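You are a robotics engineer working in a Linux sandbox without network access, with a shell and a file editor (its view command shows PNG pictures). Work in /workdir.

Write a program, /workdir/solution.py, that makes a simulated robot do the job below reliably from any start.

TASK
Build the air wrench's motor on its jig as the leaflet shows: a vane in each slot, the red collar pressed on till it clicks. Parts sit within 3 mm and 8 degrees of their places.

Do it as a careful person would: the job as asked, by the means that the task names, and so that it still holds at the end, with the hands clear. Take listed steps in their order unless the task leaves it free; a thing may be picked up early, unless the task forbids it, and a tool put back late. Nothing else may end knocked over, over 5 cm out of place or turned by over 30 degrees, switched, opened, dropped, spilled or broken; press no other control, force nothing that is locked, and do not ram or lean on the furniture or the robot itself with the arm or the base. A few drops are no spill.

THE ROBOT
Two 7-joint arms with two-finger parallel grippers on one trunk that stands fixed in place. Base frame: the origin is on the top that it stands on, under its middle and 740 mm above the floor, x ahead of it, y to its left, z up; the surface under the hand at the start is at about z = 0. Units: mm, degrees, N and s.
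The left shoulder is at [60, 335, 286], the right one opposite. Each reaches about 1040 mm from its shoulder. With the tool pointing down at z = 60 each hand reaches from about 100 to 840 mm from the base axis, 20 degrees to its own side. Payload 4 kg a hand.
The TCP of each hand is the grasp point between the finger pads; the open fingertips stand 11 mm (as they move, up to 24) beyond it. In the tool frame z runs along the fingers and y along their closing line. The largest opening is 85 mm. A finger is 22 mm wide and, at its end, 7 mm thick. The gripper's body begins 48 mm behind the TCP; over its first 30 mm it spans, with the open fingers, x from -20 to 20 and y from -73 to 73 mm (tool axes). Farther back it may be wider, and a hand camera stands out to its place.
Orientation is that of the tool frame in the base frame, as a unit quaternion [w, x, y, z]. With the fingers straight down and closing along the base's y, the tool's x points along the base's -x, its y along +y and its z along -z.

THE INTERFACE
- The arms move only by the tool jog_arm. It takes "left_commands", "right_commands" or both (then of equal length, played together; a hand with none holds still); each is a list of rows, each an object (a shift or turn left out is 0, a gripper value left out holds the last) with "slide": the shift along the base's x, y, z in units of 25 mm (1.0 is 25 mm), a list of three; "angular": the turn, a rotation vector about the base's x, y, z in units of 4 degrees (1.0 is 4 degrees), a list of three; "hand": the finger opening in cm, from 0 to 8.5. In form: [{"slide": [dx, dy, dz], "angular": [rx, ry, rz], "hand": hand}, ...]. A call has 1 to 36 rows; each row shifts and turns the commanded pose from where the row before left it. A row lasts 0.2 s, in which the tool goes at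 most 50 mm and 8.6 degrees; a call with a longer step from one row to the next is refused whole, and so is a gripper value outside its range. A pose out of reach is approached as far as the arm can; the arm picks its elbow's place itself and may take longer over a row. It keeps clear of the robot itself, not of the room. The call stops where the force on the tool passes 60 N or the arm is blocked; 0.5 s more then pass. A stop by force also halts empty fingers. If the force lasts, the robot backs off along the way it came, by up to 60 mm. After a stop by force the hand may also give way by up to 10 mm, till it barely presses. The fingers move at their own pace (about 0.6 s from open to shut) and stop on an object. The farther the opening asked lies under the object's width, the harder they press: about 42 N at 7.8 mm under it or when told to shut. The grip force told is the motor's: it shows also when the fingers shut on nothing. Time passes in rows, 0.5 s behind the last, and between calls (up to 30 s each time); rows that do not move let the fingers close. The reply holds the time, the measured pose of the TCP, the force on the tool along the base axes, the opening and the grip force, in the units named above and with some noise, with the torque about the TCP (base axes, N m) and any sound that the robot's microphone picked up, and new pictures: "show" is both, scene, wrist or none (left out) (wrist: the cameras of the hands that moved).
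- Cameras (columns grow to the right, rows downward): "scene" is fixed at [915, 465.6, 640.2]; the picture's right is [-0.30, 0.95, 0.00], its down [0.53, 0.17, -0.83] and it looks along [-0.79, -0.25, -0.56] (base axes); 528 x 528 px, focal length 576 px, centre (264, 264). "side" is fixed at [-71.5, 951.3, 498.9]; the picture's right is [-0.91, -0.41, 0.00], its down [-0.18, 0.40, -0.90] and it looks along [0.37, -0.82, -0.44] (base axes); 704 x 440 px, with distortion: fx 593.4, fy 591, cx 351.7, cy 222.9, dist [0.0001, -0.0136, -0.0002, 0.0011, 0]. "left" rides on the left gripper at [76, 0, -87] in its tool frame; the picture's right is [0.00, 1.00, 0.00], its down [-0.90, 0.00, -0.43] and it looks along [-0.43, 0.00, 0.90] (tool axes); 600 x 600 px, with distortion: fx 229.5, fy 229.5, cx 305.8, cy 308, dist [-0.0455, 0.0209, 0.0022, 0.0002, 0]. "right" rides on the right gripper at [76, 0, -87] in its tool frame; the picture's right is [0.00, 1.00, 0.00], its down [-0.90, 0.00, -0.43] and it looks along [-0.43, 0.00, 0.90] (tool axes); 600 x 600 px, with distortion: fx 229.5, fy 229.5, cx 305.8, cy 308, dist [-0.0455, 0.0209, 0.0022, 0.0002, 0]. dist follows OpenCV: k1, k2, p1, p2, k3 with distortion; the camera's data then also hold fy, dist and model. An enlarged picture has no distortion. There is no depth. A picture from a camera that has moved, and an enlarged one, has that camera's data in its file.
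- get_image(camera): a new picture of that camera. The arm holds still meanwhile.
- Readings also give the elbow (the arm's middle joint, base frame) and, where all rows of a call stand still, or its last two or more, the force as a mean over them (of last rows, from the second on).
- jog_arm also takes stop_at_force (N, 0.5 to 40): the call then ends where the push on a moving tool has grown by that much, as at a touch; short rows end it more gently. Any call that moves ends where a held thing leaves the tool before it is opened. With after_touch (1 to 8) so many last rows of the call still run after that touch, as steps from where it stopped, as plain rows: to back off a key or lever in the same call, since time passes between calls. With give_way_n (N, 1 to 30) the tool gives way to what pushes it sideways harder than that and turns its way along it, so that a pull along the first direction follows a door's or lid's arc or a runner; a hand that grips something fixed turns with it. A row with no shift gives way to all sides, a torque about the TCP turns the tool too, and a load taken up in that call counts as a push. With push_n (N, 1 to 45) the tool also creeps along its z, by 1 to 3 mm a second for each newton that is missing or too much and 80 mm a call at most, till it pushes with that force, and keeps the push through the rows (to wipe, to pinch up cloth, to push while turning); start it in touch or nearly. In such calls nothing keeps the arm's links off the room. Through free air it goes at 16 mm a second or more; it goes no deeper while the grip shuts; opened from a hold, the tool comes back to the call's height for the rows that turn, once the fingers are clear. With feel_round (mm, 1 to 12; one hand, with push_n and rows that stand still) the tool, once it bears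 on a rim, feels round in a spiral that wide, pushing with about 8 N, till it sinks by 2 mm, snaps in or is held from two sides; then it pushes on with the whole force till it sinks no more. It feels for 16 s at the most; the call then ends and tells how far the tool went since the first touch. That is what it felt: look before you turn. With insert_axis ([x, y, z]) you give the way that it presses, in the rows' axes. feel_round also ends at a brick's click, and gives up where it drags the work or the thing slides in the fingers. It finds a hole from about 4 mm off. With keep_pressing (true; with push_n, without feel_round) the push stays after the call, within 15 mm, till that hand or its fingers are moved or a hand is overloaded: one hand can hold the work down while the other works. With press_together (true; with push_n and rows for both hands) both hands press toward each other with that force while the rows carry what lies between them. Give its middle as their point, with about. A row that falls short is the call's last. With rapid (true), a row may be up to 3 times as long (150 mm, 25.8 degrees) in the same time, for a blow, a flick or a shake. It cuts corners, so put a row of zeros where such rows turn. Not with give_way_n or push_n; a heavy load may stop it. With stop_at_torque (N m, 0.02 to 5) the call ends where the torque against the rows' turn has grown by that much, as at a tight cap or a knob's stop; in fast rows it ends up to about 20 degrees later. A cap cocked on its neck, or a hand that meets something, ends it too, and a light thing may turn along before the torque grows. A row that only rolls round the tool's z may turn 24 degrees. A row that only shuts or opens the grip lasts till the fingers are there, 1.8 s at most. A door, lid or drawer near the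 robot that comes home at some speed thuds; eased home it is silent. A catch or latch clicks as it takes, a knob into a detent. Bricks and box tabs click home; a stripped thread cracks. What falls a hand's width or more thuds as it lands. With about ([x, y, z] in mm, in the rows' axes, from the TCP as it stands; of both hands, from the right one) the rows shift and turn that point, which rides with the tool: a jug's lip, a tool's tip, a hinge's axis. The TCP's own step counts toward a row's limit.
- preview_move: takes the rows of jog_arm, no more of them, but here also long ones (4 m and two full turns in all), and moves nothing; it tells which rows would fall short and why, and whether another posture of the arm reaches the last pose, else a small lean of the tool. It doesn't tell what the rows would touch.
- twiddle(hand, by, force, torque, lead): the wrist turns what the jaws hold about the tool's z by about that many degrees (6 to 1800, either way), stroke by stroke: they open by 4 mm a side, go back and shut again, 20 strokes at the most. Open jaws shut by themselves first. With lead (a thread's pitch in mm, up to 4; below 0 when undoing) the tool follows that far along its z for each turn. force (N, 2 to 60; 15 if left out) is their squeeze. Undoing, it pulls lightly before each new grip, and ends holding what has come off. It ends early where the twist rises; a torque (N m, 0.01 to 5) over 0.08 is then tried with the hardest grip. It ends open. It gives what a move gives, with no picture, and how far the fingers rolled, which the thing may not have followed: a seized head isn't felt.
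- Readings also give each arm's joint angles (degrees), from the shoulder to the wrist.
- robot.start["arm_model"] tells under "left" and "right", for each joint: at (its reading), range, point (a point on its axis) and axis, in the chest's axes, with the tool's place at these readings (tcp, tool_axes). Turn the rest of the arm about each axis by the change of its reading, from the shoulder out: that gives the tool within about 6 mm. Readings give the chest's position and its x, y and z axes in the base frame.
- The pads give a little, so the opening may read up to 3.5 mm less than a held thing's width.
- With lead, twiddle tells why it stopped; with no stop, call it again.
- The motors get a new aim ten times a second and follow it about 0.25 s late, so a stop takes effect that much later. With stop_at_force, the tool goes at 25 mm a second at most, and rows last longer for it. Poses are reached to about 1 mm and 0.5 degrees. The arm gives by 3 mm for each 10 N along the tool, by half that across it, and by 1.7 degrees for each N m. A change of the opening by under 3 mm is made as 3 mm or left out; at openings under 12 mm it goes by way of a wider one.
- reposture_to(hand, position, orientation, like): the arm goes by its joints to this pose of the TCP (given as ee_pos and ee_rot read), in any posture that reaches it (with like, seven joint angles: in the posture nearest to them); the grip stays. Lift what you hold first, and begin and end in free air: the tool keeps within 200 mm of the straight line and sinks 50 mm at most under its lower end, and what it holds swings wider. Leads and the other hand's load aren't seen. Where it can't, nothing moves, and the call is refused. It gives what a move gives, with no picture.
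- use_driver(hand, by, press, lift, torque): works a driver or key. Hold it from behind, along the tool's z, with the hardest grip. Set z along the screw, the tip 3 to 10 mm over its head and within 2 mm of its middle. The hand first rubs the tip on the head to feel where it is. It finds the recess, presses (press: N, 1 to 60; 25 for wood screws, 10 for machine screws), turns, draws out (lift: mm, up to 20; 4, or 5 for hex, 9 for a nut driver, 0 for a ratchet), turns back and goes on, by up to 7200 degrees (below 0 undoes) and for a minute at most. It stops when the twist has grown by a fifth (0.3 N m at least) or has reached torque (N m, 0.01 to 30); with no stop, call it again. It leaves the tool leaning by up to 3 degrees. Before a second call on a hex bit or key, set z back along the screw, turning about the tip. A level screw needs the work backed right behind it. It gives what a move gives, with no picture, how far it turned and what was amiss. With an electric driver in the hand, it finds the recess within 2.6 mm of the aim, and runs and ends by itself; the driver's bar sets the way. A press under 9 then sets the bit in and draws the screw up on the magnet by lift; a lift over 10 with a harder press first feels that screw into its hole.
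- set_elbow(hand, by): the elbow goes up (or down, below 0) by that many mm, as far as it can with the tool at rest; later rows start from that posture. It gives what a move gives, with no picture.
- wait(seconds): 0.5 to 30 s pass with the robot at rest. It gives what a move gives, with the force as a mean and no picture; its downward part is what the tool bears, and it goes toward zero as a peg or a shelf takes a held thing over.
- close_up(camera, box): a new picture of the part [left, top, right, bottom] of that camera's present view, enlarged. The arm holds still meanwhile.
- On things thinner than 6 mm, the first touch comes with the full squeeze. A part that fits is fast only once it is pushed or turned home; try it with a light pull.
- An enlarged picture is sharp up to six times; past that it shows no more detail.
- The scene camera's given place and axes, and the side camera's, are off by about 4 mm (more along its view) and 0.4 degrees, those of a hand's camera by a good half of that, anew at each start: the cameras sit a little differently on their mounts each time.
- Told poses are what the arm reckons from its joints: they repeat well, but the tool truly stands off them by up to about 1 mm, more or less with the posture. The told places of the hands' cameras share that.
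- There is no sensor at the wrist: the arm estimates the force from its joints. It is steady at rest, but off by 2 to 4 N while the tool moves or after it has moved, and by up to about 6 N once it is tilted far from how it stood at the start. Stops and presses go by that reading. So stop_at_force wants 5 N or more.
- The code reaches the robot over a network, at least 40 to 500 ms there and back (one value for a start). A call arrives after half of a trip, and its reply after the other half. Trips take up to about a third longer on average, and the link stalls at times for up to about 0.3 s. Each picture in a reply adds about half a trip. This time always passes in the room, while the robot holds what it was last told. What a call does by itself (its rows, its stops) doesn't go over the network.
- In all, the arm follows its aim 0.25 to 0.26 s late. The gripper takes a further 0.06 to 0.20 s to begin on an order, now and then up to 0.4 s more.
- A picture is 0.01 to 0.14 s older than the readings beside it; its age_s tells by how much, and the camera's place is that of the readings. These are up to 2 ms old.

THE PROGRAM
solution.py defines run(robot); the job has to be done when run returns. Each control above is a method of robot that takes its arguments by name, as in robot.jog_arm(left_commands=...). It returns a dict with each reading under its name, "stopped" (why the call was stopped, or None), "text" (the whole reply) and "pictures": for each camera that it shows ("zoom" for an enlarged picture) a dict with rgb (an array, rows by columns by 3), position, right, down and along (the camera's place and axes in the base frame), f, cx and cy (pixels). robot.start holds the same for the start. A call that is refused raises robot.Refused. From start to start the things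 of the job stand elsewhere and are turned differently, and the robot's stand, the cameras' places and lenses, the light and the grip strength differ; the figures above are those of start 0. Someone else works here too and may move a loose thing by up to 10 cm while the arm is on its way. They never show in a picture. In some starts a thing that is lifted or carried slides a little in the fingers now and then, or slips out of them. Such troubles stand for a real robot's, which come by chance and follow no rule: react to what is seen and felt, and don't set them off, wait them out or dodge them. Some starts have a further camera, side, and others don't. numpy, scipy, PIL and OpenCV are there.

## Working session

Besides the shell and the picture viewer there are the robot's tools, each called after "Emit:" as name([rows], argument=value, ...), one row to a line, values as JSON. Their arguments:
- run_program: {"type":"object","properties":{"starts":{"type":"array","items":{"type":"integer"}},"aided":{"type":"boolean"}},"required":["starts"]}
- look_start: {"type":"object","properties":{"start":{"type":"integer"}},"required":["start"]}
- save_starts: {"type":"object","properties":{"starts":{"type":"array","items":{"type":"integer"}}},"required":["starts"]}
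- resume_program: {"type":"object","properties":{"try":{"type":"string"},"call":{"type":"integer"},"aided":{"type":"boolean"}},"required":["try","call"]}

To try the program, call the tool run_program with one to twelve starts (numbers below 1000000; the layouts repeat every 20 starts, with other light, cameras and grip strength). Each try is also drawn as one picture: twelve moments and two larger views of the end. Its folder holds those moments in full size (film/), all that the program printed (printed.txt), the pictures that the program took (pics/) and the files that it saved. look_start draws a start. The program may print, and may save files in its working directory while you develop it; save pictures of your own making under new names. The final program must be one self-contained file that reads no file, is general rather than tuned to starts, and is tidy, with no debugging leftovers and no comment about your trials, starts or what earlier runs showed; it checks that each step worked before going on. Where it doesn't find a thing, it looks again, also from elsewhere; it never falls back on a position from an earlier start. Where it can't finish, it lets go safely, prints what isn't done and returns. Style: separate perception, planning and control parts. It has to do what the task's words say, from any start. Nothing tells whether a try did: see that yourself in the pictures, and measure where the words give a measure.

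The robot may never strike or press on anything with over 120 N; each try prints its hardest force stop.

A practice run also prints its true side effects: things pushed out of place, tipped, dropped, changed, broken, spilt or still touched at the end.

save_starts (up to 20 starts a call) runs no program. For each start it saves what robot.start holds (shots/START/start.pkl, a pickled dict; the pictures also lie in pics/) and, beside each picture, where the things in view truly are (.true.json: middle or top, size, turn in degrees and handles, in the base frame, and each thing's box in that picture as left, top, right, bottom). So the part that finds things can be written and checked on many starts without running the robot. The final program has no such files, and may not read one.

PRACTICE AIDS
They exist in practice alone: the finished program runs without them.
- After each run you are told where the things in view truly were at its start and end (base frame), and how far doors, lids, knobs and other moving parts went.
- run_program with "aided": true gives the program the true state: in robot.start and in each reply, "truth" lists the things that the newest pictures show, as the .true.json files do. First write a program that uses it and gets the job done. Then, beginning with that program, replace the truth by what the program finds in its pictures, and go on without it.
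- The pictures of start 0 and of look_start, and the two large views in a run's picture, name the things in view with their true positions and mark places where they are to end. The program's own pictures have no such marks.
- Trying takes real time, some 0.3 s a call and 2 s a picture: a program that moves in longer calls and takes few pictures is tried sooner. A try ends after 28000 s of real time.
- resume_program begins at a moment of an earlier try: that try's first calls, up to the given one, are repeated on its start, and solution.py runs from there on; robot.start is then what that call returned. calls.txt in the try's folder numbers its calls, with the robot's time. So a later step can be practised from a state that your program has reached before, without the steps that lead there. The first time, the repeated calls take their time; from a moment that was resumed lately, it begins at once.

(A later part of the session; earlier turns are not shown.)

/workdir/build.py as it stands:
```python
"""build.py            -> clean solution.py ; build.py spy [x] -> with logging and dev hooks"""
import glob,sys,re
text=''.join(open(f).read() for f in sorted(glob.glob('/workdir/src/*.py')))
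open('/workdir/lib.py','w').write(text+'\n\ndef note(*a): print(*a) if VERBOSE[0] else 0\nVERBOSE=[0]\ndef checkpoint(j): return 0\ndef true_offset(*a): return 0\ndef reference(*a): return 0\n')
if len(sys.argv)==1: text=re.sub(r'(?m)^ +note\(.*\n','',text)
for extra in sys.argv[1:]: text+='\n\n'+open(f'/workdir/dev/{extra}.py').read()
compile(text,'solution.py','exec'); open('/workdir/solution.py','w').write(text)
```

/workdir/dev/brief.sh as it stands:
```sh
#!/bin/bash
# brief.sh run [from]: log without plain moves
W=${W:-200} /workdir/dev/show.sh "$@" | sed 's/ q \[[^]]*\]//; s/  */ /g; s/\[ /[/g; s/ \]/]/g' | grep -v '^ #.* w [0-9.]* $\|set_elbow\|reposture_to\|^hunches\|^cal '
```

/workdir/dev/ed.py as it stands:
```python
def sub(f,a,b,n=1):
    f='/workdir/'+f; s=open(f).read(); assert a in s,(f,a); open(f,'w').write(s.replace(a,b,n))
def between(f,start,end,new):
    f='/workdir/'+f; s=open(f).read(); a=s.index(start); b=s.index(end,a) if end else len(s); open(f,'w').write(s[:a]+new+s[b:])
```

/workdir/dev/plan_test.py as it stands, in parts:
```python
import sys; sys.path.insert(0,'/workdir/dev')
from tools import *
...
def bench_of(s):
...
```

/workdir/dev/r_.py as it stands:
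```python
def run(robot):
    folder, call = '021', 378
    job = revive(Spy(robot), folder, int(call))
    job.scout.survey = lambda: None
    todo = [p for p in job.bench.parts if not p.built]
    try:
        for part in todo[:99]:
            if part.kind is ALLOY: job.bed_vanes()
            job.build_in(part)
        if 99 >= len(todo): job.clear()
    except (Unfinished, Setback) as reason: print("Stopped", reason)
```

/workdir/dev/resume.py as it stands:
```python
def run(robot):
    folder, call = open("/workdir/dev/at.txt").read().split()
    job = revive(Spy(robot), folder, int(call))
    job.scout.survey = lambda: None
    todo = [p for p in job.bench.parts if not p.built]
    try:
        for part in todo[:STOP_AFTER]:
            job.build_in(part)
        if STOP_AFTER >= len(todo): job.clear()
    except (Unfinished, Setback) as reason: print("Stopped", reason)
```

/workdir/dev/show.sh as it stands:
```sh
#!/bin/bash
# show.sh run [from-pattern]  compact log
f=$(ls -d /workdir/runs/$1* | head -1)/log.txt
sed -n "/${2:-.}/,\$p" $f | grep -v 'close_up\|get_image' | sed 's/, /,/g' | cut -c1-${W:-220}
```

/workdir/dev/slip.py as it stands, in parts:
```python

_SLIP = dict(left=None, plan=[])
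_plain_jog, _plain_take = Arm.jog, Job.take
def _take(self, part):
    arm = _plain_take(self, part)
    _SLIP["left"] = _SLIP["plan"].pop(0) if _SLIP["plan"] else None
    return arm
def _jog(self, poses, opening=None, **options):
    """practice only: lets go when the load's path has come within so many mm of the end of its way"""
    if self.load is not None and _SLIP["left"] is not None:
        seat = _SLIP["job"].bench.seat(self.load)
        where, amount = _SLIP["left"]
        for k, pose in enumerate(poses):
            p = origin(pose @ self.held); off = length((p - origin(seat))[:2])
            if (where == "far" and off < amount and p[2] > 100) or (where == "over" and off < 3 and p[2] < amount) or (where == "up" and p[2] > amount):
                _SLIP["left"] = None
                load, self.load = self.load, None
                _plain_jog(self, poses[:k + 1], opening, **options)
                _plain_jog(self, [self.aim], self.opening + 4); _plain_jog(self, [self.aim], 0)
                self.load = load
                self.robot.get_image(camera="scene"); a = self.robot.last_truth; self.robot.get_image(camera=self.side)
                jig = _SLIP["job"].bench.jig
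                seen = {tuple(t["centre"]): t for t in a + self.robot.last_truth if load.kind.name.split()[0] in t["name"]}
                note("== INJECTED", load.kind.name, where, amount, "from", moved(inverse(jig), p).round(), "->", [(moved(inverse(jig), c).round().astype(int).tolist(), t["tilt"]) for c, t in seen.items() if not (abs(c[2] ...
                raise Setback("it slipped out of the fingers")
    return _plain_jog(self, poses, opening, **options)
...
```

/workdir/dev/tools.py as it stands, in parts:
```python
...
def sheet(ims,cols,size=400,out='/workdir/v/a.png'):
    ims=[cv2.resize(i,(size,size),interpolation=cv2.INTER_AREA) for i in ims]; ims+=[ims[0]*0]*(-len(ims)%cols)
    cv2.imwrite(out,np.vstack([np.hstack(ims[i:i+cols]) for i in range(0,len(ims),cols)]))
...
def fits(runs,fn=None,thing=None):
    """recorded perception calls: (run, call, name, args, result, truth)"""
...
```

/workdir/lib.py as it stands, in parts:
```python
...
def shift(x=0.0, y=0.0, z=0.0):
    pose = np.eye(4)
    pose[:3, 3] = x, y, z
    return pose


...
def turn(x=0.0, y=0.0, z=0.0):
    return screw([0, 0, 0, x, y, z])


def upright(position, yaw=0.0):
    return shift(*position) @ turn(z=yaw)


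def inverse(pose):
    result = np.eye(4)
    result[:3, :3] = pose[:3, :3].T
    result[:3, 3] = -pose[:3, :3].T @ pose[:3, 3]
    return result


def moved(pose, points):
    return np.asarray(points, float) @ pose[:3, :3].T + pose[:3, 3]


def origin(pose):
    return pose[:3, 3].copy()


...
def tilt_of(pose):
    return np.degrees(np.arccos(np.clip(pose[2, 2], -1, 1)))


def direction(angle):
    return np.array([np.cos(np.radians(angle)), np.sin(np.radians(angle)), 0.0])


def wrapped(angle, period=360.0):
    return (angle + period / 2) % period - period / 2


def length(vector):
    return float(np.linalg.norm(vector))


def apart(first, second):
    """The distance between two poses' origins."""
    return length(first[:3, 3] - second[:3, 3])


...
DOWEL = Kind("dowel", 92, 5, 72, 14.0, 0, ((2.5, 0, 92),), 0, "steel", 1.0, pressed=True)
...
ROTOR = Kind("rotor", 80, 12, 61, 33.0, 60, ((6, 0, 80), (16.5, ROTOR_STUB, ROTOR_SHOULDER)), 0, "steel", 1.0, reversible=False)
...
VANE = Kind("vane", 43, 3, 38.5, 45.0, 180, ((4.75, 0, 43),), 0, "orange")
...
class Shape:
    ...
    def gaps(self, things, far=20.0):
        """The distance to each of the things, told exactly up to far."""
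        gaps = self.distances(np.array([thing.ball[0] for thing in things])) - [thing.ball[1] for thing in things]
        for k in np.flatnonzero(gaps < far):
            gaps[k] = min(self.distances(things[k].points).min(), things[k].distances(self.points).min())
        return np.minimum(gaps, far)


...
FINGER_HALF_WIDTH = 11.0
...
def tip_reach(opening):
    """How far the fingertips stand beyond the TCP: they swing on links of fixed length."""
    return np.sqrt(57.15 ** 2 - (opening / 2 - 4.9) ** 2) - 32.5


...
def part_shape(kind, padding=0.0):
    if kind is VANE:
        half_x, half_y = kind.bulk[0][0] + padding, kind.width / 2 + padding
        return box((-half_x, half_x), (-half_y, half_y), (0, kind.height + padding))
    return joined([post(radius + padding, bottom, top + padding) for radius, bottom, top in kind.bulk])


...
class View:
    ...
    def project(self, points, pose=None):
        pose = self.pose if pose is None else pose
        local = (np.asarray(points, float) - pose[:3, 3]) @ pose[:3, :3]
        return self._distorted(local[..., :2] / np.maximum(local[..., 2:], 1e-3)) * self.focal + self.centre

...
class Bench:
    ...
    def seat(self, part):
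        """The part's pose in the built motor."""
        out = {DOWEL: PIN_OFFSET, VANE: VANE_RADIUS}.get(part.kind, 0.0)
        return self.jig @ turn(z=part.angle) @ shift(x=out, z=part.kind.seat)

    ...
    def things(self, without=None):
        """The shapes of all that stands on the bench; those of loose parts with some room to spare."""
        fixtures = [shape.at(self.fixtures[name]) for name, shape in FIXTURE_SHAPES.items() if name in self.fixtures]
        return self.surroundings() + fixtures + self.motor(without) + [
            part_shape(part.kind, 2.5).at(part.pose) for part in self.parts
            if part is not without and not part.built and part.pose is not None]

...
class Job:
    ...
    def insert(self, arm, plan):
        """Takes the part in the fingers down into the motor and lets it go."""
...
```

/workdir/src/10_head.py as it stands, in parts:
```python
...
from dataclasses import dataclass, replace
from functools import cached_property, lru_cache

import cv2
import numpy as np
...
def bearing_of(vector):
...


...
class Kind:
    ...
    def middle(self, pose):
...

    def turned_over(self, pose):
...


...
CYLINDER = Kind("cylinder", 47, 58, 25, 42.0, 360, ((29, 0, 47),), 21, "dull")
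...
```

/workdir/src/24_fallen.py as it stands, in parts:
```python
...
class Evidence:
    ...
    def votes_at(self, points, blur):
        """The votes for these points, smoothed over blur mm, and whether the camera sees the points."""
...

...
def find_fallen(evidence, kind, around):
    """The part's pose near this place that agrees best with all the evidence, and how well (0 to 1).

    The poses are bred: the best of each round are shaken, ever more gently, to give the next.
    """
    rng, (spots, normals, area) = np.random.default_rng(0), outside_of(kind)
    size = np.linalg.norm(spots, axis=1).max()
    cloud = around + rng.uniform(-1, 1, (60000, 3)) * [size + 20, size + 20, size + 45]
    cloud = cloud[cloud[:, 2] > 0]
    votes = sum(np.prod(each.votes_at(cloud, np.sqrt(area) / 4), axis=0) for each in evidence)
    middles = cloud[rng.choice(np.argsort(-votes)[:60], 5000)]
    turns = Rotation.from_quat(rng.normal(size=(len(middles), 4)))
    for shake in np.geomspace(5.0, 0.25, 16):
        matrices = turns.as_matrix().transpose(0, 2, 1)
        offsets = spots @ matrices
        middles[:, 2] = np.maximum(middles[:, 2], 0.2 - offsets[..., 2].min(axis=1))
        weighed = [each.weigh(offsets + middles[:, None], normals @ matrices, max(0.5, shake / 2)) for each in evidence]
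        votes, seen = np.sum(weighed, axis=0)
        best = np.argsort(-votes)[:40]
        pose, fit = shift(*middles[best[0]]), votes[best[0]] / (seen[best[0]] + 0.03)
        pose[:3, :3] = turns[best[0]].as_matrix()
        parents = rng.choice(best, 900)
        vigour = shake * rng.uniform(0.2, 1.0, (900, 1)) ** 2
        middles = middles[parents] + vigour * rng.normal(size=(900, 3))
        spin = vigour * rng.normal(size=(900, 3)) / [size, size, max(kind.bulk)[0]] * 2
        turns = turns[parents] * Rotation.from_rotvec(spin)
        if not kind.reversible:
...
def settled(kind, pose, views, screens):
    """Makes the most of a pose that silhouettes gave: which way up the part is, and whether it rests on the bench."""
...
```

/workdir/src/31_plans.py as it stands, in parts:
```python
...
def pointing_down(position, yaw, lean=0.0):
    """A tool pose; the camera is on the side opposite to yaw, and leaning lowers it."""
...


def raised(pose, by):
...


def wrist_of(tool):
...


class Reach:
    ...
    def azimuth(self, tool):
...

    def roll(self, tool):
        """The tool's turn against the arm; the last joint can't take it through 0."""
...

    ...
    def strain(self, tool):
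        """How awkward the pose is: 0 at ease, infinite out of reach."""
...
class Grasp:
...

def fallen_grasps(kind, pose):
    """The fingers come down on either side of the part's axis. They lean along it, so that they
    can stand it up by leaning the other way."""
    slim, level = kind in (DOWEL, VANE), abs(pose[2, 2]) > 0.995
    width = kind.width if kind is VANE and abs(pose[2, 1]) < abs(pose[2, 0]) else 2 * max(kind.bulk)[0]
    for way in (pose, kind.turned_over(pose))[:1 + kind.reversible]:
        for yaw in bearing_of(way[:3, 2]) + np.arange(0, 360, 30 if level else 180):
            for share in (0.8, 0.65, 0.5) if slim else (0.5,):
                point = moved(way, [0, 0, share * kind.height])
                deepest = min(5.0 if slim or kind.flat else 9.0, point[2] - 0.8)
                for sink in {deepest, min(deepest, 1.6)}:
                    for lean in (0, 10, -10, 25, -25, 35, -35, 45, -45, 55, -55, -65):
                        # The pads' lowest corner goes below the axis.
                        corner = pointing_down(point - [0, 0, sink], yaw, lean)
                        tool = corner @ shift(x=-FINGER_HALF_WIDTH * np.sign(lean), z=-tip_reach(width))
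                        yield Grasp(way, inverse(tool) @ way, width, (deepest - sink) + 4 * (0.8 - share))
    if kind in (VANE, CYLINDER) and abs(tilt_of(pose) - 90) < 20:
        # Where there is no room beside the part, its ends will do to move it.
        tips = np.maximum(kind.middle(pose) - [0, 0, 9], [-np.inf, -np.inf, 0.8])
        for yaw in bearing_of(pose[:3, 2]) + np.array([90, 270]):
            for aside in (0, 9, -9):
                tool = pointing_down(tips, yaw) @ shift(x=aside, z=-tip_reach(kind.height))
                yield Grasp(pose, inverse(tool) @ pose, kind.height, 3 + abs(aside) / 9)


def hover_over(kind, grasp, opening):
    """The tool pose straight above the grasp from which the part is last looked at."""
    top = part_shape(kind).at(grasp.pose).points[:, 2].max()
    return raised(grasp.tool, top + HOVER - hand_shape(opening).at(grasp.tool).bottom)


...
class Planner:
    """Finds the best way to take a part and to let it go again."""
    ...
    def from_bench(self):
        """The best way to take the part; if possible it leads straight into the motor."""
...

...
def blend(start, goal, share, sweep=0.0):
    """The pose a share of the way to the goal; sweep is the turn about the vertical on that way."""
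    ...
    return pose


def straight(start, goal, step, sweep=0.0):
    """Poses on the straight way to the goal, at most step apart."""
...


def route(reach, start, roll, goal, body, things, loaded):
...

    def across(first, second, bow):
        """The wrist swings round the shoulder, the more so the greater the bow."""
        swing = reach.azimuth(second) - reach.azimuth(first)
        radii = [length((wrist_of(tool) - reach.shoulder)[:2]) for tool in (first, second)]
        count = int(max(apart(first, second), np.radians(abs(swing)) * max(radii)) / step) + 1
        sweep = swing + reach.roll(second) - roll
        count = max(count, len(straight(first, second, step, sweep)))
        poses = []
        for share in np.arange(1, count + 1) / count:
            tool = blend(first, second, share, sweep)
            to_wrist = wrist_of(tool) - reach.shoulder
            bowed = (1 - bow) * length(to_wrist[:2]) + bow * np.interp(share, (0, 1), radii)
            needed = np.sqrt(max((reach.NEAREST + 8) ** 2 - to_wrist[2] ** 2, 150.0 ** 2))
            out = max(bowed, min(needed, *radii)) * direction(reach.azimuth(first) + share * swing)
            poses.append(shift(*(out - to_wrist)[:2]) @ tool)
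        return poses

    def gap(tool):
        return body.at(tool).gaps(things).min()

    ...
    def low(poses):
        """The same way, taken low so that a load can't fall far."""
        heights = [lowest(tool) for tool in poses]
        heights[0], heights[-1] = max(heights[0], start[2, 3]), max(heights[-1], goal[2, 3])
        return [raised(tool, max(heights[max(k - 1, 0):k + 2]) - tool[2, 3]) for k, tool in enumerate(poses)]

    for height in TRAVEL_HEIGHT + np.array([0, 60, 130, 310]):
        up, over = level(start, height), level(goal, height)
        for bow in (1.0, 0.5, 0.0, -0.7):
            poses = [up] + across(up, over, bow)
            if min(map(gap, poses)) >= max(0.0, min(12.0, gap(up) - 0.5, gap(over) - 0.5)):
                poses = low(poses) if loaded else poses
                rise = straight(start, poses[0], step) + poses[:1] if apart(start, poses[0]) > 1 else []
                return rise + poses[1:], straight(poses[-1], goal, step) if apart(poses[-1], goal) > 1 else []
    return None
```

```bash
cd /workdir && cat > /tmp/e6.py <<'E'
import sys; sys.path.insert(0,'/workdir/dev')
from ed import *
f='src/31_plans.py'
between(f,'    def across(first, second, bow):','        poses = []\n        for share','''    def roomier(tool):
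        """The pose a little to the side that is farthest from all things."""
        aside = [tool] + [shift(*(60 * direction(angle))) @ tool for angle in range(0, 360, 45)]
        return max(aside, key=lambda each: body.at(each).gaps(things, far=60).min() - min(reach.strain(each), 99))

    def across(first, second, bow):
        """The wrist swings round the shoulder, the more so the greater the bow."""
        swing = reach.azimuth(second) - reach.azimuth(first)
        radii = [length((wrist_of(tool) - reach.shoulder)[:2]) for tool in (first, second)]
        count = int(max(apart(first, second), np.radians(abs(swing)) * max(radii)) / step) + 1
        sweep = swing + reach.roll(second) - roll - wrapped(reach.roll(first) - reach.roll(start))
        count = max(count, len(straight(first, second, step, sweep)))
''')
between(f,'        for bow in (1.0, 0.5, 0.0, -0.7):',None,'''        least = max(0.0, min(12.0, gap(up) - 0.5, gap(over) - 0.5))
        for poses in ways(up, over):
            if all(gap(tool) >= least for tool in poses):
                poses = low(poses) if loaded else poses
                rise = straight(start, poses[0], step) + poses[:1] if apart(start, poses[0]) > 1 else []
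                return rise + poses[1:], straight(poses[-1], goal, step) if apart(poses[-1], goal) > 1 else []
    return None
''')
sub(f,'''    def gap(tool):
        return body.at(tool)''','''    def ways(up, over):
        bows = (1.0, 0.5, 0.0, -0.7)
        yield from ([up] + across(up, over, bow) for bow in bows)
        first, second = roomier(up), roomier(over)
        yield from ([up] + straight(up, first, step) + across(first, second, bow) + straight(second, over, step) for bow in bows)

    def gap(tool):
        return body.at(tool)''')
E
python3 /tmp/e6.py && python3 build.py spy && python3 dev/plan_test.py plain 10 16 18 && cat > /tmp/t.py <<'E'
import sys; sys.path.insert(0,'/workdir/dev')
from plan_test import *
ims=[]
for s,kind in ((4,VANE),(12,VANE),(3,DOWEL),(12,DOWEL)):
    b=bench_of(s); rng=np.random.default_rng(s)
    for p in b.parts:
        if p.kind is kind: break
        p.pose=b.seat(p); p.built=True
    home=p.pose; im=np.full((600,600,3),255,np.uint8)
    px=lambda P:np.int32((moved(inverse(b.jig),P)[:,:2]*[1,-1]+[0,-70 if kind is VANE else 70])*1.6+300)
    for t in b.things(p):
        for o in t.outlines: cv2.polylines(im,[cv2.convexHull(px(o))],True,(0,0,0),1)
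    for k in range(10):
        while True:
            at=origin(blend(home,b.jig,rng.random()))+rng.normal(size=3)*25
            pose=upright([*at[:2],0],rng.uniform(0,360))@turn(y=180 if p.kind.flat and k%2 else 90)@turn(z=90*(p.kind is VANE and k%3>0))@shift(z=-p.kind.height/2)
            p.pose=raised(pose,-part_shape(p.kind).at(pose).bottom)
            if part_shape(p.kind).at(p.pose).gaps(b.things(p)).min()>0: break
        t=Planner(b,p,reaches,None,[]).from_bench()
        cv2.fillConvexPoly(im,cv2.convexHull(px(part_shape(kind).at(p.pose).points)),(0,0,255) if t is None else (255,0,0) if tilt_of(t.goal)>3 else (0,160,0))
    ims.append(im)
sheet(ims,4,500)
E
python3 /tmp/t.py
```

```text
10 dowe:l2 bron:r15 roto:l4 cyli:l3 vane:l24 vane:l24 vane:r8 vane:r9 vane:r6 vane:r8 allo:r6 bear:r16/l20,20 coll:r5 5s
16 dowe:r2 bron:l27/l30,30B roto:r3 cyli:r4 vane:r24 vane:r25 vane:l12 vane:l8 vane:l9 vane:l7 allo:l15/l10,10 bear:l11/l10,10 coll:l6 5s
18 dowe:l2 bron:r12 roto:l8/l45,45B cyli:r18/l20,20 vane:r23 vane:r23 vane:r6 vane:r9 vane:r6 vane:r8 allo:r11/l10,10 bear:r4 coll:r5 6s
```

View /workdir/v/a.png

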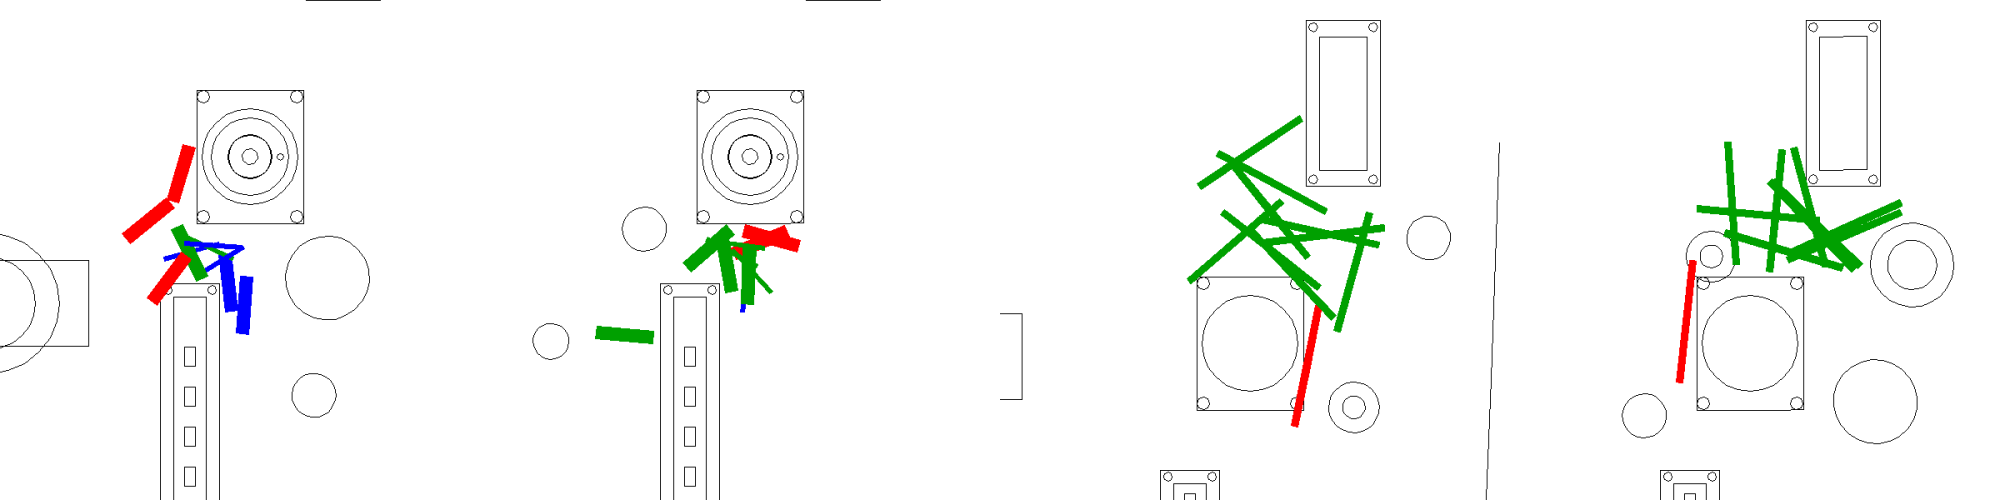

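```bash
cd /workdir && cat > /tmp/e7.py <<'E'
import sys; sys.path.insert(0,'/workdir/dev')
from ed import *
f='src/31_plans.py'
between(f,'def fallen_grasps(kind, pose):','def hover_over(','''def fallen_grasps(kind, pose):
    """The fingers come down on either side of the part's axis. They lean along it, so that they
    can stand it up by leaning the other way. A slim part they may also turn as they shut."""
    slim, level = kind in (DOWEL, VANE), abs(pose[2, 2]) > 0.995
    width = kind.width if kind is VANE and abs(pose[2, 1]) < abs(pose[2, 0]) else 2 * max(kind.bulk)[0]
    ways = (pose, kind.turned_over(pose))[:1 + kind.reversible]
    attitudes = [(0, lean) for lean in (0, 10, -10, 25, -25, 35, -35, 45, -45, 55, -55, -65)]
    attitudes += [(skew, lean) for skew in (22, -22) for lean in (0, 12, -12, -25) if slim]
    for way, share, (skew, lean) in product(ways, (0.8, 0.65, 0.5, 0.92) if slim else (0.5,), attitudes):
        point = moved(way, [0, 0, share * kind.height])
        way = shift(*point) @ turn(z=skew) @ shift(*-point) @ way
        deepest = min(5.0 if slim or kind.flat else 9.0, point[2] - 0.8)
        for spin, sink in product(range(0, 360, 30 if level else 180), {deepest, min(deepest, 1.6)}):
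            # The pads' lowest corner goes below the axis.
            corner = pointing_down(point - [0, 0, sink], bearing_of(way[:3, 2]) + spin, lean)
            tool = corner @ shift(x=-FINGER_HALF_WIDTH * np.sign(lean), z=-tip_reach(width))
            yield Grasp(way, inverse(tool) @ way, width, deepest - sink + abs(skew) / 3 + 40 * (share - 0.72) ** 2 + 3 * (share > 0.9))
    if kind in (VANE, CYLINDER) and abs(tilt_of(pose) - 90) < 20:
        # Where there is no room beside the part, its ends will do to move it.
        tips = np.maximum(kind.middle(pose) - [0, 0, 9], [-np.inf, -np.inf, 0.8])
        for spin, aside in product((90, 270), (0, 9, -9, 12, -12)):
            tool = pointing_down(tips, bearing_of(pose[:3, 2]) + spin) @ shift(x=aside, z=-tip_reach(kind.height))
            yield Grasp(pose, inverse(tool) @ pose, kind.height, 3 + (aside / 7) ** 2)


''')
sub('src/10_head.py',"from functools import cached_property, lru_cache\n","from functools import cached_property, lru_cache\nfrom itertools import product\n")
E
python3 /tmp/e7.py && python3 build.py spy && python3 dev/plan_test.py vane 4 12 && ls runs/025_start4/state_* | tr '\n' ' ' && grep '^==' runs/025_start4/log.txt | cut -c1-60 | head -40; grep '^==' runs/025_start0/log.txt | cut -c1-50;  grep '^==' runs/025_start1/log.txt | cut -c1-50
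```

```text
4 r35/l10,10Bt90 r57Bt90 l32/l10,10Bt90 r13/l45,45B r35Bt90e NONE(gap1) r36/l10,10Bt90 l14/l35,55B l51/l12,12Bt90 r29/l55,35B 21s
12 r29/l10,10Bt90 r40Bt90e r40Bt90e l19/l45,45B r23/l35,55B r10/l35,55B r8/l35,55B r11/l35,55B r10/l25,65B r6/l35,55B 24s
runs/025_start4/state_0057.pkl runs/025_start4/state_0091.pkl runs/025_start4/state_0096.pkl runs/025_start4/state_0126.pkl runs/025_start4/state_0149.pkl runs/025_start4/state_0184.pkl runs/025_start4/state_0213.pkl runs/025_start4/state_0225.pkl runs/025_start4/state_0242.pkl runs/025_start4/state_0266.pkl runs/025_start4/state_0278.pkl runs/025_start4/state_0293.pkl runs/025_start4/state_0317.pkl runs/025_start4/state_0341.pkl runs/025_start4/state_0366.pkl runs/025_start4/state_0384.pkl runs/025_start4/state_0398.pkl runs/025_start4/state_0451.pkl runs/025_start4/state_0456.pkl == dowel 0.0 @57 cpu 5 
== bronze end plate 0.0 @91 cpu 6 dow(23,0,60 y0 t1)
== bronze end plate 0.0 @96 cpu 6 dow(23,0,60 y0 t1)
== rotor 30 @126 cpu 8 dow(21,0,60 y0 t3) bro(0,0,38 y0 t0)
== cylinder 0.0 @149 cpu 10 dow(21,0,60 y0 t3) bro(0,0,38 y0
== vane 30 @184 cpu 12 dow(24,-1,60 y0 t1) bro(0,0,38 y1 t0)
== vane -30 @213 cpu 13 dow(24,-1,60 y0 t1) bro(0,0,38 y1 t0
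== vane -30 @225 cpu 13 dow(24,-1,60 y0 t1) bro(0,0,38 y1 t0
== vane 90 @242 cpu 14 dow(24,-1,60 y0 t1) bro(0,0,38 y1 t0)
== vane -90 @266 cpu 15 dow(24,-1,60 y0 t1) bro(0,0,38 y1 t0
== vane -90 @278 cpu 15 dow(24,-1,60 y0 t1) bro(0,0,38 y1 t0
== vane 150 @293 cpu 16 dow(24,-1,60 y0 t1) bro(0,0,38 y1 t0
== vane -150 @317 cpu 16 dow(24,-1,60 y0 t1) bro(0,0,38 y1 t
== alloy end plate 0.0 @341 cpu 17 dow(24,-1,60 y0 t1) bro(0
== alloy end plate 0.0 @366 cpu 19 dow(24,-1,60 y0 t1) bro(0
== bearing 0.0 @384 cpu 20 dow(24,-1,60 y0 t1) bro(0,0,38 y1
== bearing 0.0 @398 cpu 22 dow(24,-1,60 y0 t1) bro(0,0,38 y1
== collar 0.0 @451 cpu 25 dow(24,-1,60 y0 t1) bro(0,0,38 y1 
== collar 0.0 @456 cpu 26 dow(24,-1,60 y0 t1) bro(0,0,38 y1 
== dowel 0.0 @61 cpu 5 
== bronze end plate 0.0 @100 cpu 6 dow(24,0,60 y-3
== bronze end plate 0.0 @115 cpu 7 dow(24,0,60 y-3
== bronze end plate 0.0 @127 cpu 9 dow(24,0,60 y-3
== rotor 30 @157 cpu 11 dow(24,0,60 y-30 t1) bro(1
== cylinder 0.0 @185 cpu 13 dow(24,0,60 y-30 t1) b
== cylinder 0.0 @190 cpu 14 dow(24,0,60 y-30 t1) b
== vane 30 @228 cpu 16 dow(24,-1,60 y-30 t1) bro(1
== vane -30 @251 cpu 17 dow(24,-1,60 y-30 t1) bro(
== vane 90 @274 cpu 18 dow(24,-1,60 y-30 t1) bro(1
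== vane -90 @298 cpu 19 dow(24,-1,60 y-30 t1) bro(
== vane 150 @322 cpu 20 dow(24,-1,60 y-30 t1) bro(
== vane -150 @352 cpu 21 dow(24,-1,60 y-30 t1) bro
== alloy end plate 0.0 @376 cpu 22 dow(24,-1,60 y-
== bearing 0.0 @404 cpu 24 dow(24,-1,60 y-30 t1) b
== collar 0.0 @452 cpu 26 dow(24,-1,60 y-30 t1) br
== dowel 0.0 @62 cpu 5 
== bronze end plate 0.0 @105 cpu 6 dow(22,1,60 y-2
== rotor 30 @136 cpu 8 dow(23,1,60 y-29 t1) bro(0,
== cylinder 0.0 @163 cpu 10 dow(23,1,60 y-29 t1) b
== vane 30 @199 cpu 12 dow(23,1,60 y-29 t1) bro(0,
== vane -30 @223 cpu 13 dow(23,1,60 y-29 t1) bro(0
== vane 90 @246 cpu 14 dow(23,1,60 y-29 t1) bro(0,
== vane -90 @270 cpu 15 dow(23,1,60 y-29 t1) bro(0
== vane 150 @294 cpu 16 dow(23,1,60 y-29 t1) bro(0
== vane -150 @323 cpu 17 dow(23,1,60 y-29 t1) bro(
== alloy end plate 0.0 @347 cpu 18 dow(23,1,60 y-2
== alloy end plate 0.0 @358 cpu 19 dow(23,1,60 y-2
== bearing 0.0 @389 cpu 21 dow(23,1,60 y-29 t1) br
== collar 0.0 @430 cpu 24 dow(23,1,60 y-29 t1) bro
```

```bash
cd /workdir && sed -i 's/(where == "far" and off < amount and p\[2\] > 100)/(where == "far" and off < amount)/' dev/slip.py && python3 - <<'E'
import sys; sys.path.insert(0,'/workdir/dev')
from ed import *
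sub('dev/slip.py','''    _SLIP["left"] = _SLIP["plan"].pop(0) if _SLIP["plan"] else None
''','''    _SLIP["job"] = self
    _SLIP["left"] = _SLIP["plan"].pop(0) if _SLIP["plan"] and part not in _SLIP["had"] else None
    _SLIP["had"].append(part)
''')
sub('dev/slip.py','_SLIP = dict(left=None, plan=[])','_SLIP = dict(left=None, plan=[], had=[])')
E
cat > slips.sh <<'E'
#!/bin/bash
# slips.sh RUN CALL nparts 'plan'   (one injected slip per part, practice only)
cd /workdir; sed -e "s/folder, call = .*/folder, call = '$1', $2; _SLIP['plan'] = $4/" -e "s/STOP_AFTER/${3:-99}/g" dev/resume.py > dev/r_.py; python3 build.py spy slip r_
E
chmod +x slips.sh; ./slips.sh 025_start1 199 4 '[("far",110),("far",70),("up",60),("far",45)]'
```

```text
(no output)
```

Emit:
resume_program(try="025_start1", call=199, aided=true)

```text
start 1: the program ran to its end; ended at 410 s after 72 calls; force stops 0; side effects: none; picture: runs/032_start1/film.png
truly, at the start (base frame, mm): long dowel middle [365.0, 310.0, 54.0], turned -90.0 degrees; bronze end plate middle [158.0, 142.0, 8.0], turned 23.0 degrees; slotted rotor middle [206.0, 450.0, 40.0], turned -36.0 degrees; motor cylinder middle [424.0, 164.0, 24.0], turned -157.0 degrees; fibre vane middle [250.0, 40.0, 30.0], turned -90.0 degrees; fibre vane middle [250.0, 10.0, 30.0], turned -90.0 degrees; fibre vane middle [250.0, -20.0, 30.0], turned -90.0 degrees; fibre vane middle [250.0, -50.0, 30.0], turned -90.0 degrees; fibre vane middle [250.0, -80.0, 30.0], turned -90.0 degrees; fibre vane middle [250.0, -110.0, 30.0], turned -90.0 degrees; alloy end plate middle [290.0, -256.0, 6.0], turned 174.0 degrees; rotor bearing middle [369.0, -10.0, 4.0], turned 85.0 degrees; snap collar middle [97.0, -42.0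, 5.0], turned 149.0 degrees; leaflet middle [591.0, 134.0, 133.0], turned -86.0 degrees
truly, at the end (base frame, mm): long dowel middle [318.0, 161.0, 60.0], turned -119.0 degrees; bronze end plate middle [295.0, 160.0, 38.0], turned -89.0 degrees; slotted rotor middle [295.0, 161.0, 73.0], turned -89.0 degrees; motor cylinder middle [295.0, 161.0, 66.0], turned -90.0 degrees; fibre vane middle [250.0, 40.0, 30.0], turned -90.0 degrees; fibre vane middle [250.0, 10.0, 30.0], turned -90.0 degrees; fibre vane middle [250.0, -20.0, 30.0], turned -90.0 degrees; fibre vane middle [250.0, -50.0, 30.0], turned -90.0 degrees; fibre vane middle [250.0, -80.0, 30.0], turned -90.0 degrees; fibre vane middle [318.0, 69.0, 5.0], turned 81.0 degrees; alloy end plate middle [290.0, -256.0, 6.0], turned 174.0 degrees; rotor bearing middle [369.0, -10.0, 4.0], turned 85.0 degrees; snap collar middle [97.0, -42.0, 5.0], turned 149.0 degrees
vane: it slipped out of the fingers
Stopped can't find the vane
```

```bash
cd /workdir && dev/brief.sh 032 | cut -c1-200 | head -60
```

```text
== vane 30 @199 cpu 1 dow(23,1,60 y-29 t1) bro(0,-0,38 y1 t0) rot(0,1,73 y1 t0) cyl(0,1,66 y-0 t0)
plan left 22.9 lean 0 0 width 3 17.0 goal [304.89 165.99 70.] 0
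confirm [250.11 -110.35 8.] -269.99 was [249.65 -110.19 8.] -269.86 fit 1.0 colours 1.0
ref None
== INJECTED vane far 110 from [-13. -87. 32.] -> [([23,-91,5],90)]
SETBACK it slipped out of the fingers
== vane 30 @216 cpu 1 dow(23,1,60 y-29 t1) bro(0,-0,38 y1 t0) rot(0,1,73 y1 t0) cyl(0,1,66 y-0 t0)
suspects [('vane',[319.0,69.0,-0.0])]
inspect vane [319.22 69.46 -0.] -> [269.82 24.22 32.17] axis [0.83 -0.24 0.51] y [0.28 0.96 -0.] fit 0.0 true ([-19.8,-14.2,-2.2],0)
suspects [('vane',[320.0,69.0,-0.0])]
suspects [('vane',[323.0,69.0,0.0])]
suspects []
suspects [('vane',[321.0,71.0,0.0])]
suspects [('vane',[323.0,71.0,-0.0])]
suspects [('vane',[320.0,66.0,0.0])]
suspects [('vane',[318.0,66.0,0.0])]
suspects [('vane',[322.0,73.0,0.0])]
suspects []
suspects []
suspects [('vane',[318.0,64.0,0.0])]
suspects []
suspects [('vane',[319.0,60.0,-0.0])]
```

```bash
cd /workdir && cat > /tmp/t.py <<'E'
import sys; sys.path.insert(0,'/workdir/dev')
from tools import *
ims=[]
for run,n,name,args,res,tr in fits(sys.argv[1],'find_fallen'):
    ev,kind,around=args
    for e in ev: ims.append(e.view.rgb[:,:,::-1].copy())
    for e in ev: ims.append(cv2.cvtColor(np.uint8((e.votes+1)*127),cv2.COLOR_GRAY2BGR))
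sheet(ims,6,330)
E
python3 /tmp/t.py 032
```

```text
(no output)
```

View /workdir/v/a.png

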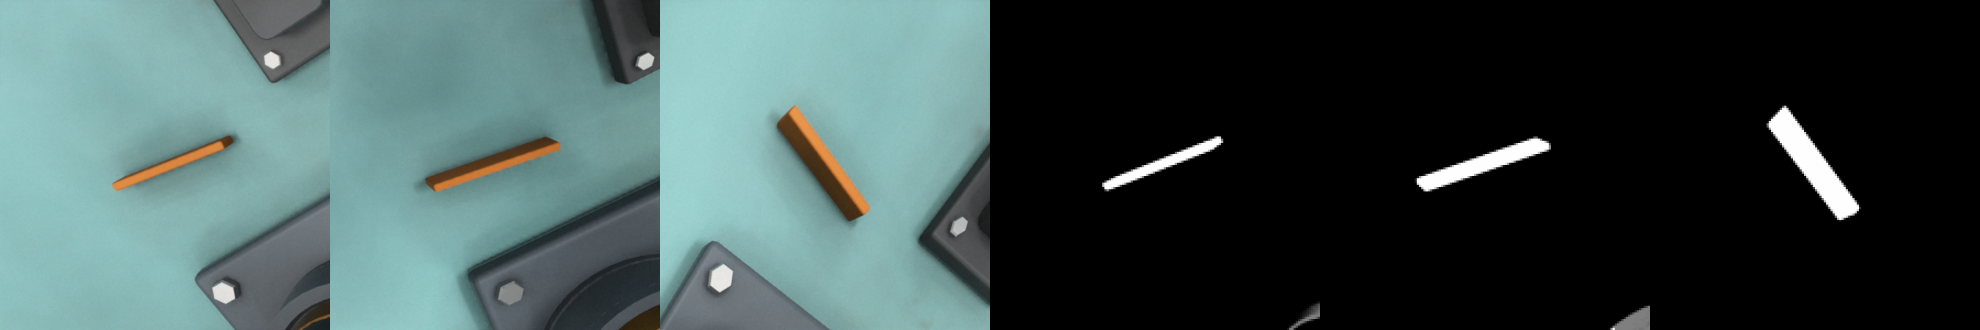

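```bash
cd /workdir && python3 - <<'E'
import sys; sys.path.insert(0,'/workdir/dev')
from ed import *
f='src/24_fallen.py'
sub(f,'''    votes = sum(np.prod(each.votes_at(cloud, np.sqrt(area) / 4), axis=0) for each in evidence)
    middles = cloud[rng.choice(np.argsort(-votes)[:60], 5000)]
''','''    shares = [np.where(seen, (votes + 1) / 2, 0.1) for votes, seen in (each.votes_at(cloud, np.sqrt(area) / 4) for each in evidence)]
    middles = cloud[rng.choice(np.argsort(-np.prod(shares, axis=0))[:60], 5000)]
''')
sub(f,"best = np.argsort(-votes)[:40]","best = np.argsort(-votes - min(0.9, shake / 2) * seen)[:40]")
E
python3 build.py spy; cat > dev/fallen_test.py <<'E'
import sys; sys.path.insert(0,'/workdir/dev')
from tools import *
ims=[]
for run,n,name,args,res,tr in fits(sys.argv[1],'find_fallen',sys.argv[2] if len(sys.argv)>2 else None):
    ev,kind,around=args; t0=time.time()
    pose,fit=find_fallen(*args); p=settled(kind,pose,[e.view for e in ev],[])
    T=[t for t in tr or [] if kind.name.split()[0] in t['name'] and not (kind is ROTOR and 'bearing' in t['name'])]
    t=min(T,key=lambda t:length(t['centre']-kind.middle(p))) if T else None
    print(run,n,kind.name,'fit %.2f (was %.2f)'%(fit,res[1]),'raw tilt %.1f'%tilt_of(pose),'mid',kind.middle(p),'tilt %.1f dir %.1f'%(tilt_of(p),bearing_of(p[:3,2])),'ylevel %.2f'%p[2,1],'| true',t and (t['centre'],t['tilt'],t['yaw']),'%.1fs'%(time.time()-t0))
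    for e in (ev+ev)[:3]:
        im=e.view.rgb[:,:,::-1].copy()
        for o in part_shape(kind).at(p).outlines: cv2.polylines(im,[cv2.convexHull(np.int32(e.view.project(o)*8))],True,(0,255,0) if fit>.4 else (0,0,255),1,cv2.LINE_AA,3)
        ims.append(im)
sheet(ims[-36:],6 if len(ims)<19 else 9,330 if len(ims)<19 else 220)
E
python3 dev/fallen_test.py 032; ./slips.sh 025_start1 199 4 '[("far",110),("far",70),("up",60),("far",45)]'
```

```text
032_start1 231 vane fit 0.69 (was 0.00) raw tilt 90.1 mid [318.31  69.     4.75] tilt 90.0 dir -8.9 ylevel -0.00 | true ([318.0, 69.0, 5.0], 90, 81.0) 1.9s
```

Emit:
resume_program(try="025_start1", call=199, aided=true)

```text
start 1: the program ran to its end; ended at 1248 s after 624 calls; force stops 0; side effects: none; picture: runs/033_start1/film.png
truly, at the start (base frame, mm): long dowel middle [365.0, 310.0, 54.0], turned -90.0 degrees; bronze end plate middle [158.0, 142.0, 8.0], turned 23.0 degrees; slotted rotor middle [206.0, 450.0, 40.0], turned -36.0 degrees; motor cylinder middle [424.0, 164.0, 24.0], turned -157.0 degrees; fibre vane middle [250.0, 40.0, 30.0], turned -90.0 degrees; fibre vane middle [250.0, 10.0, 30.0], turned -90.0 degrees; fibre vane middle [250.0, -20.0, 30.0], turned -90.0 degrees; fibre vane middle [250.0, -50.0, 30.0], turned -90.0 degrees; fibre vane middle [250.0, -80.0, 30.0], turned -90.0 degrees; fibre vane middle [250.0, -110.0, 30.0], turned -90.0 degrees; alloy end plate middle [290.0, -256.0, 6.0], turned 174.0 degrees; rotor bearing middle [369.0, -10.0, 4.0], turned 85.0 degrees; snap collar middle [97.0, -42.0, 5.0], turned 149.0 degrees; leaflet middle [591.0, 134.0, 133.0], turned -86.0 degrees
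truly, at the end (base frame, mm): long dowel middle [318.0, 161.0, 60.0], turned -120.0 degrees; bronze end plate middle [295.0, 160.0, 38.0], turned -89.0 degrees; slotted rotor middle [295.0, 160.0, 73.0], turned -90.0 degrees; motor cylinder middle [295.0, 160.0, 66.0], turned -89.0 degrees; fibre vane middle [250.0, 40.0, 30.0], turned -90.0 degrees; fibre vane middle [250.0, 10.0, 30.0], turned -90.0 degrees; fibre vane middle [274.0, 116.0, 12.0], turned -88.0 degrees; fibre vane middle [295.0, 175.0, 67.0], turned -91.0 degrees; fibre vane middle [306.0, 154.0, 67.0], turned -29.0 degrees; fibre vane middle [306.0, 167.0, 67.0], turned 31.0 degrees; alloy end plate middle [290.0, -256.0, 6.0], turned 174.0 degrees; rotor bearing middle [369.0, -10.0, 4.0], turned 85.0 degrees; snap collar middle [97.0, -42.0, 5.0], turned 149.0 degrees; leaflet middle [591.0, 134.0, 133.0], turned -86.0 degrees
vane: it slipped out of the fingers
vane: it slipped out of the fingers
vane: it didn't go in
vane: it didn't go in
vane: it slipped out of the fingers
vane: the fingers didn't close on it
vane: the fingers didn't close on it
vane: it slipped out of the fingers
vane: there is no way to take it
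vane: there is no way to take it
vane: there is no way to take it
vane: there is no way to take it
vane: there is no way to take it
vane: there is no way to take it
vane: there is no way to take it
vane: there is no way to take it
vane: there is no way to take it
vane: there is no way to take it
vane: there is no way to take it
vane: there is no way to take it
vane: there is no way to take it
vane: there is no way to take it
vane: there is no way to take it
vane: there is no way to take it
vane: there is no way to take it
vane: there is no way to take it
vane: there is no way to take it
Stopped the vane won't go in
```

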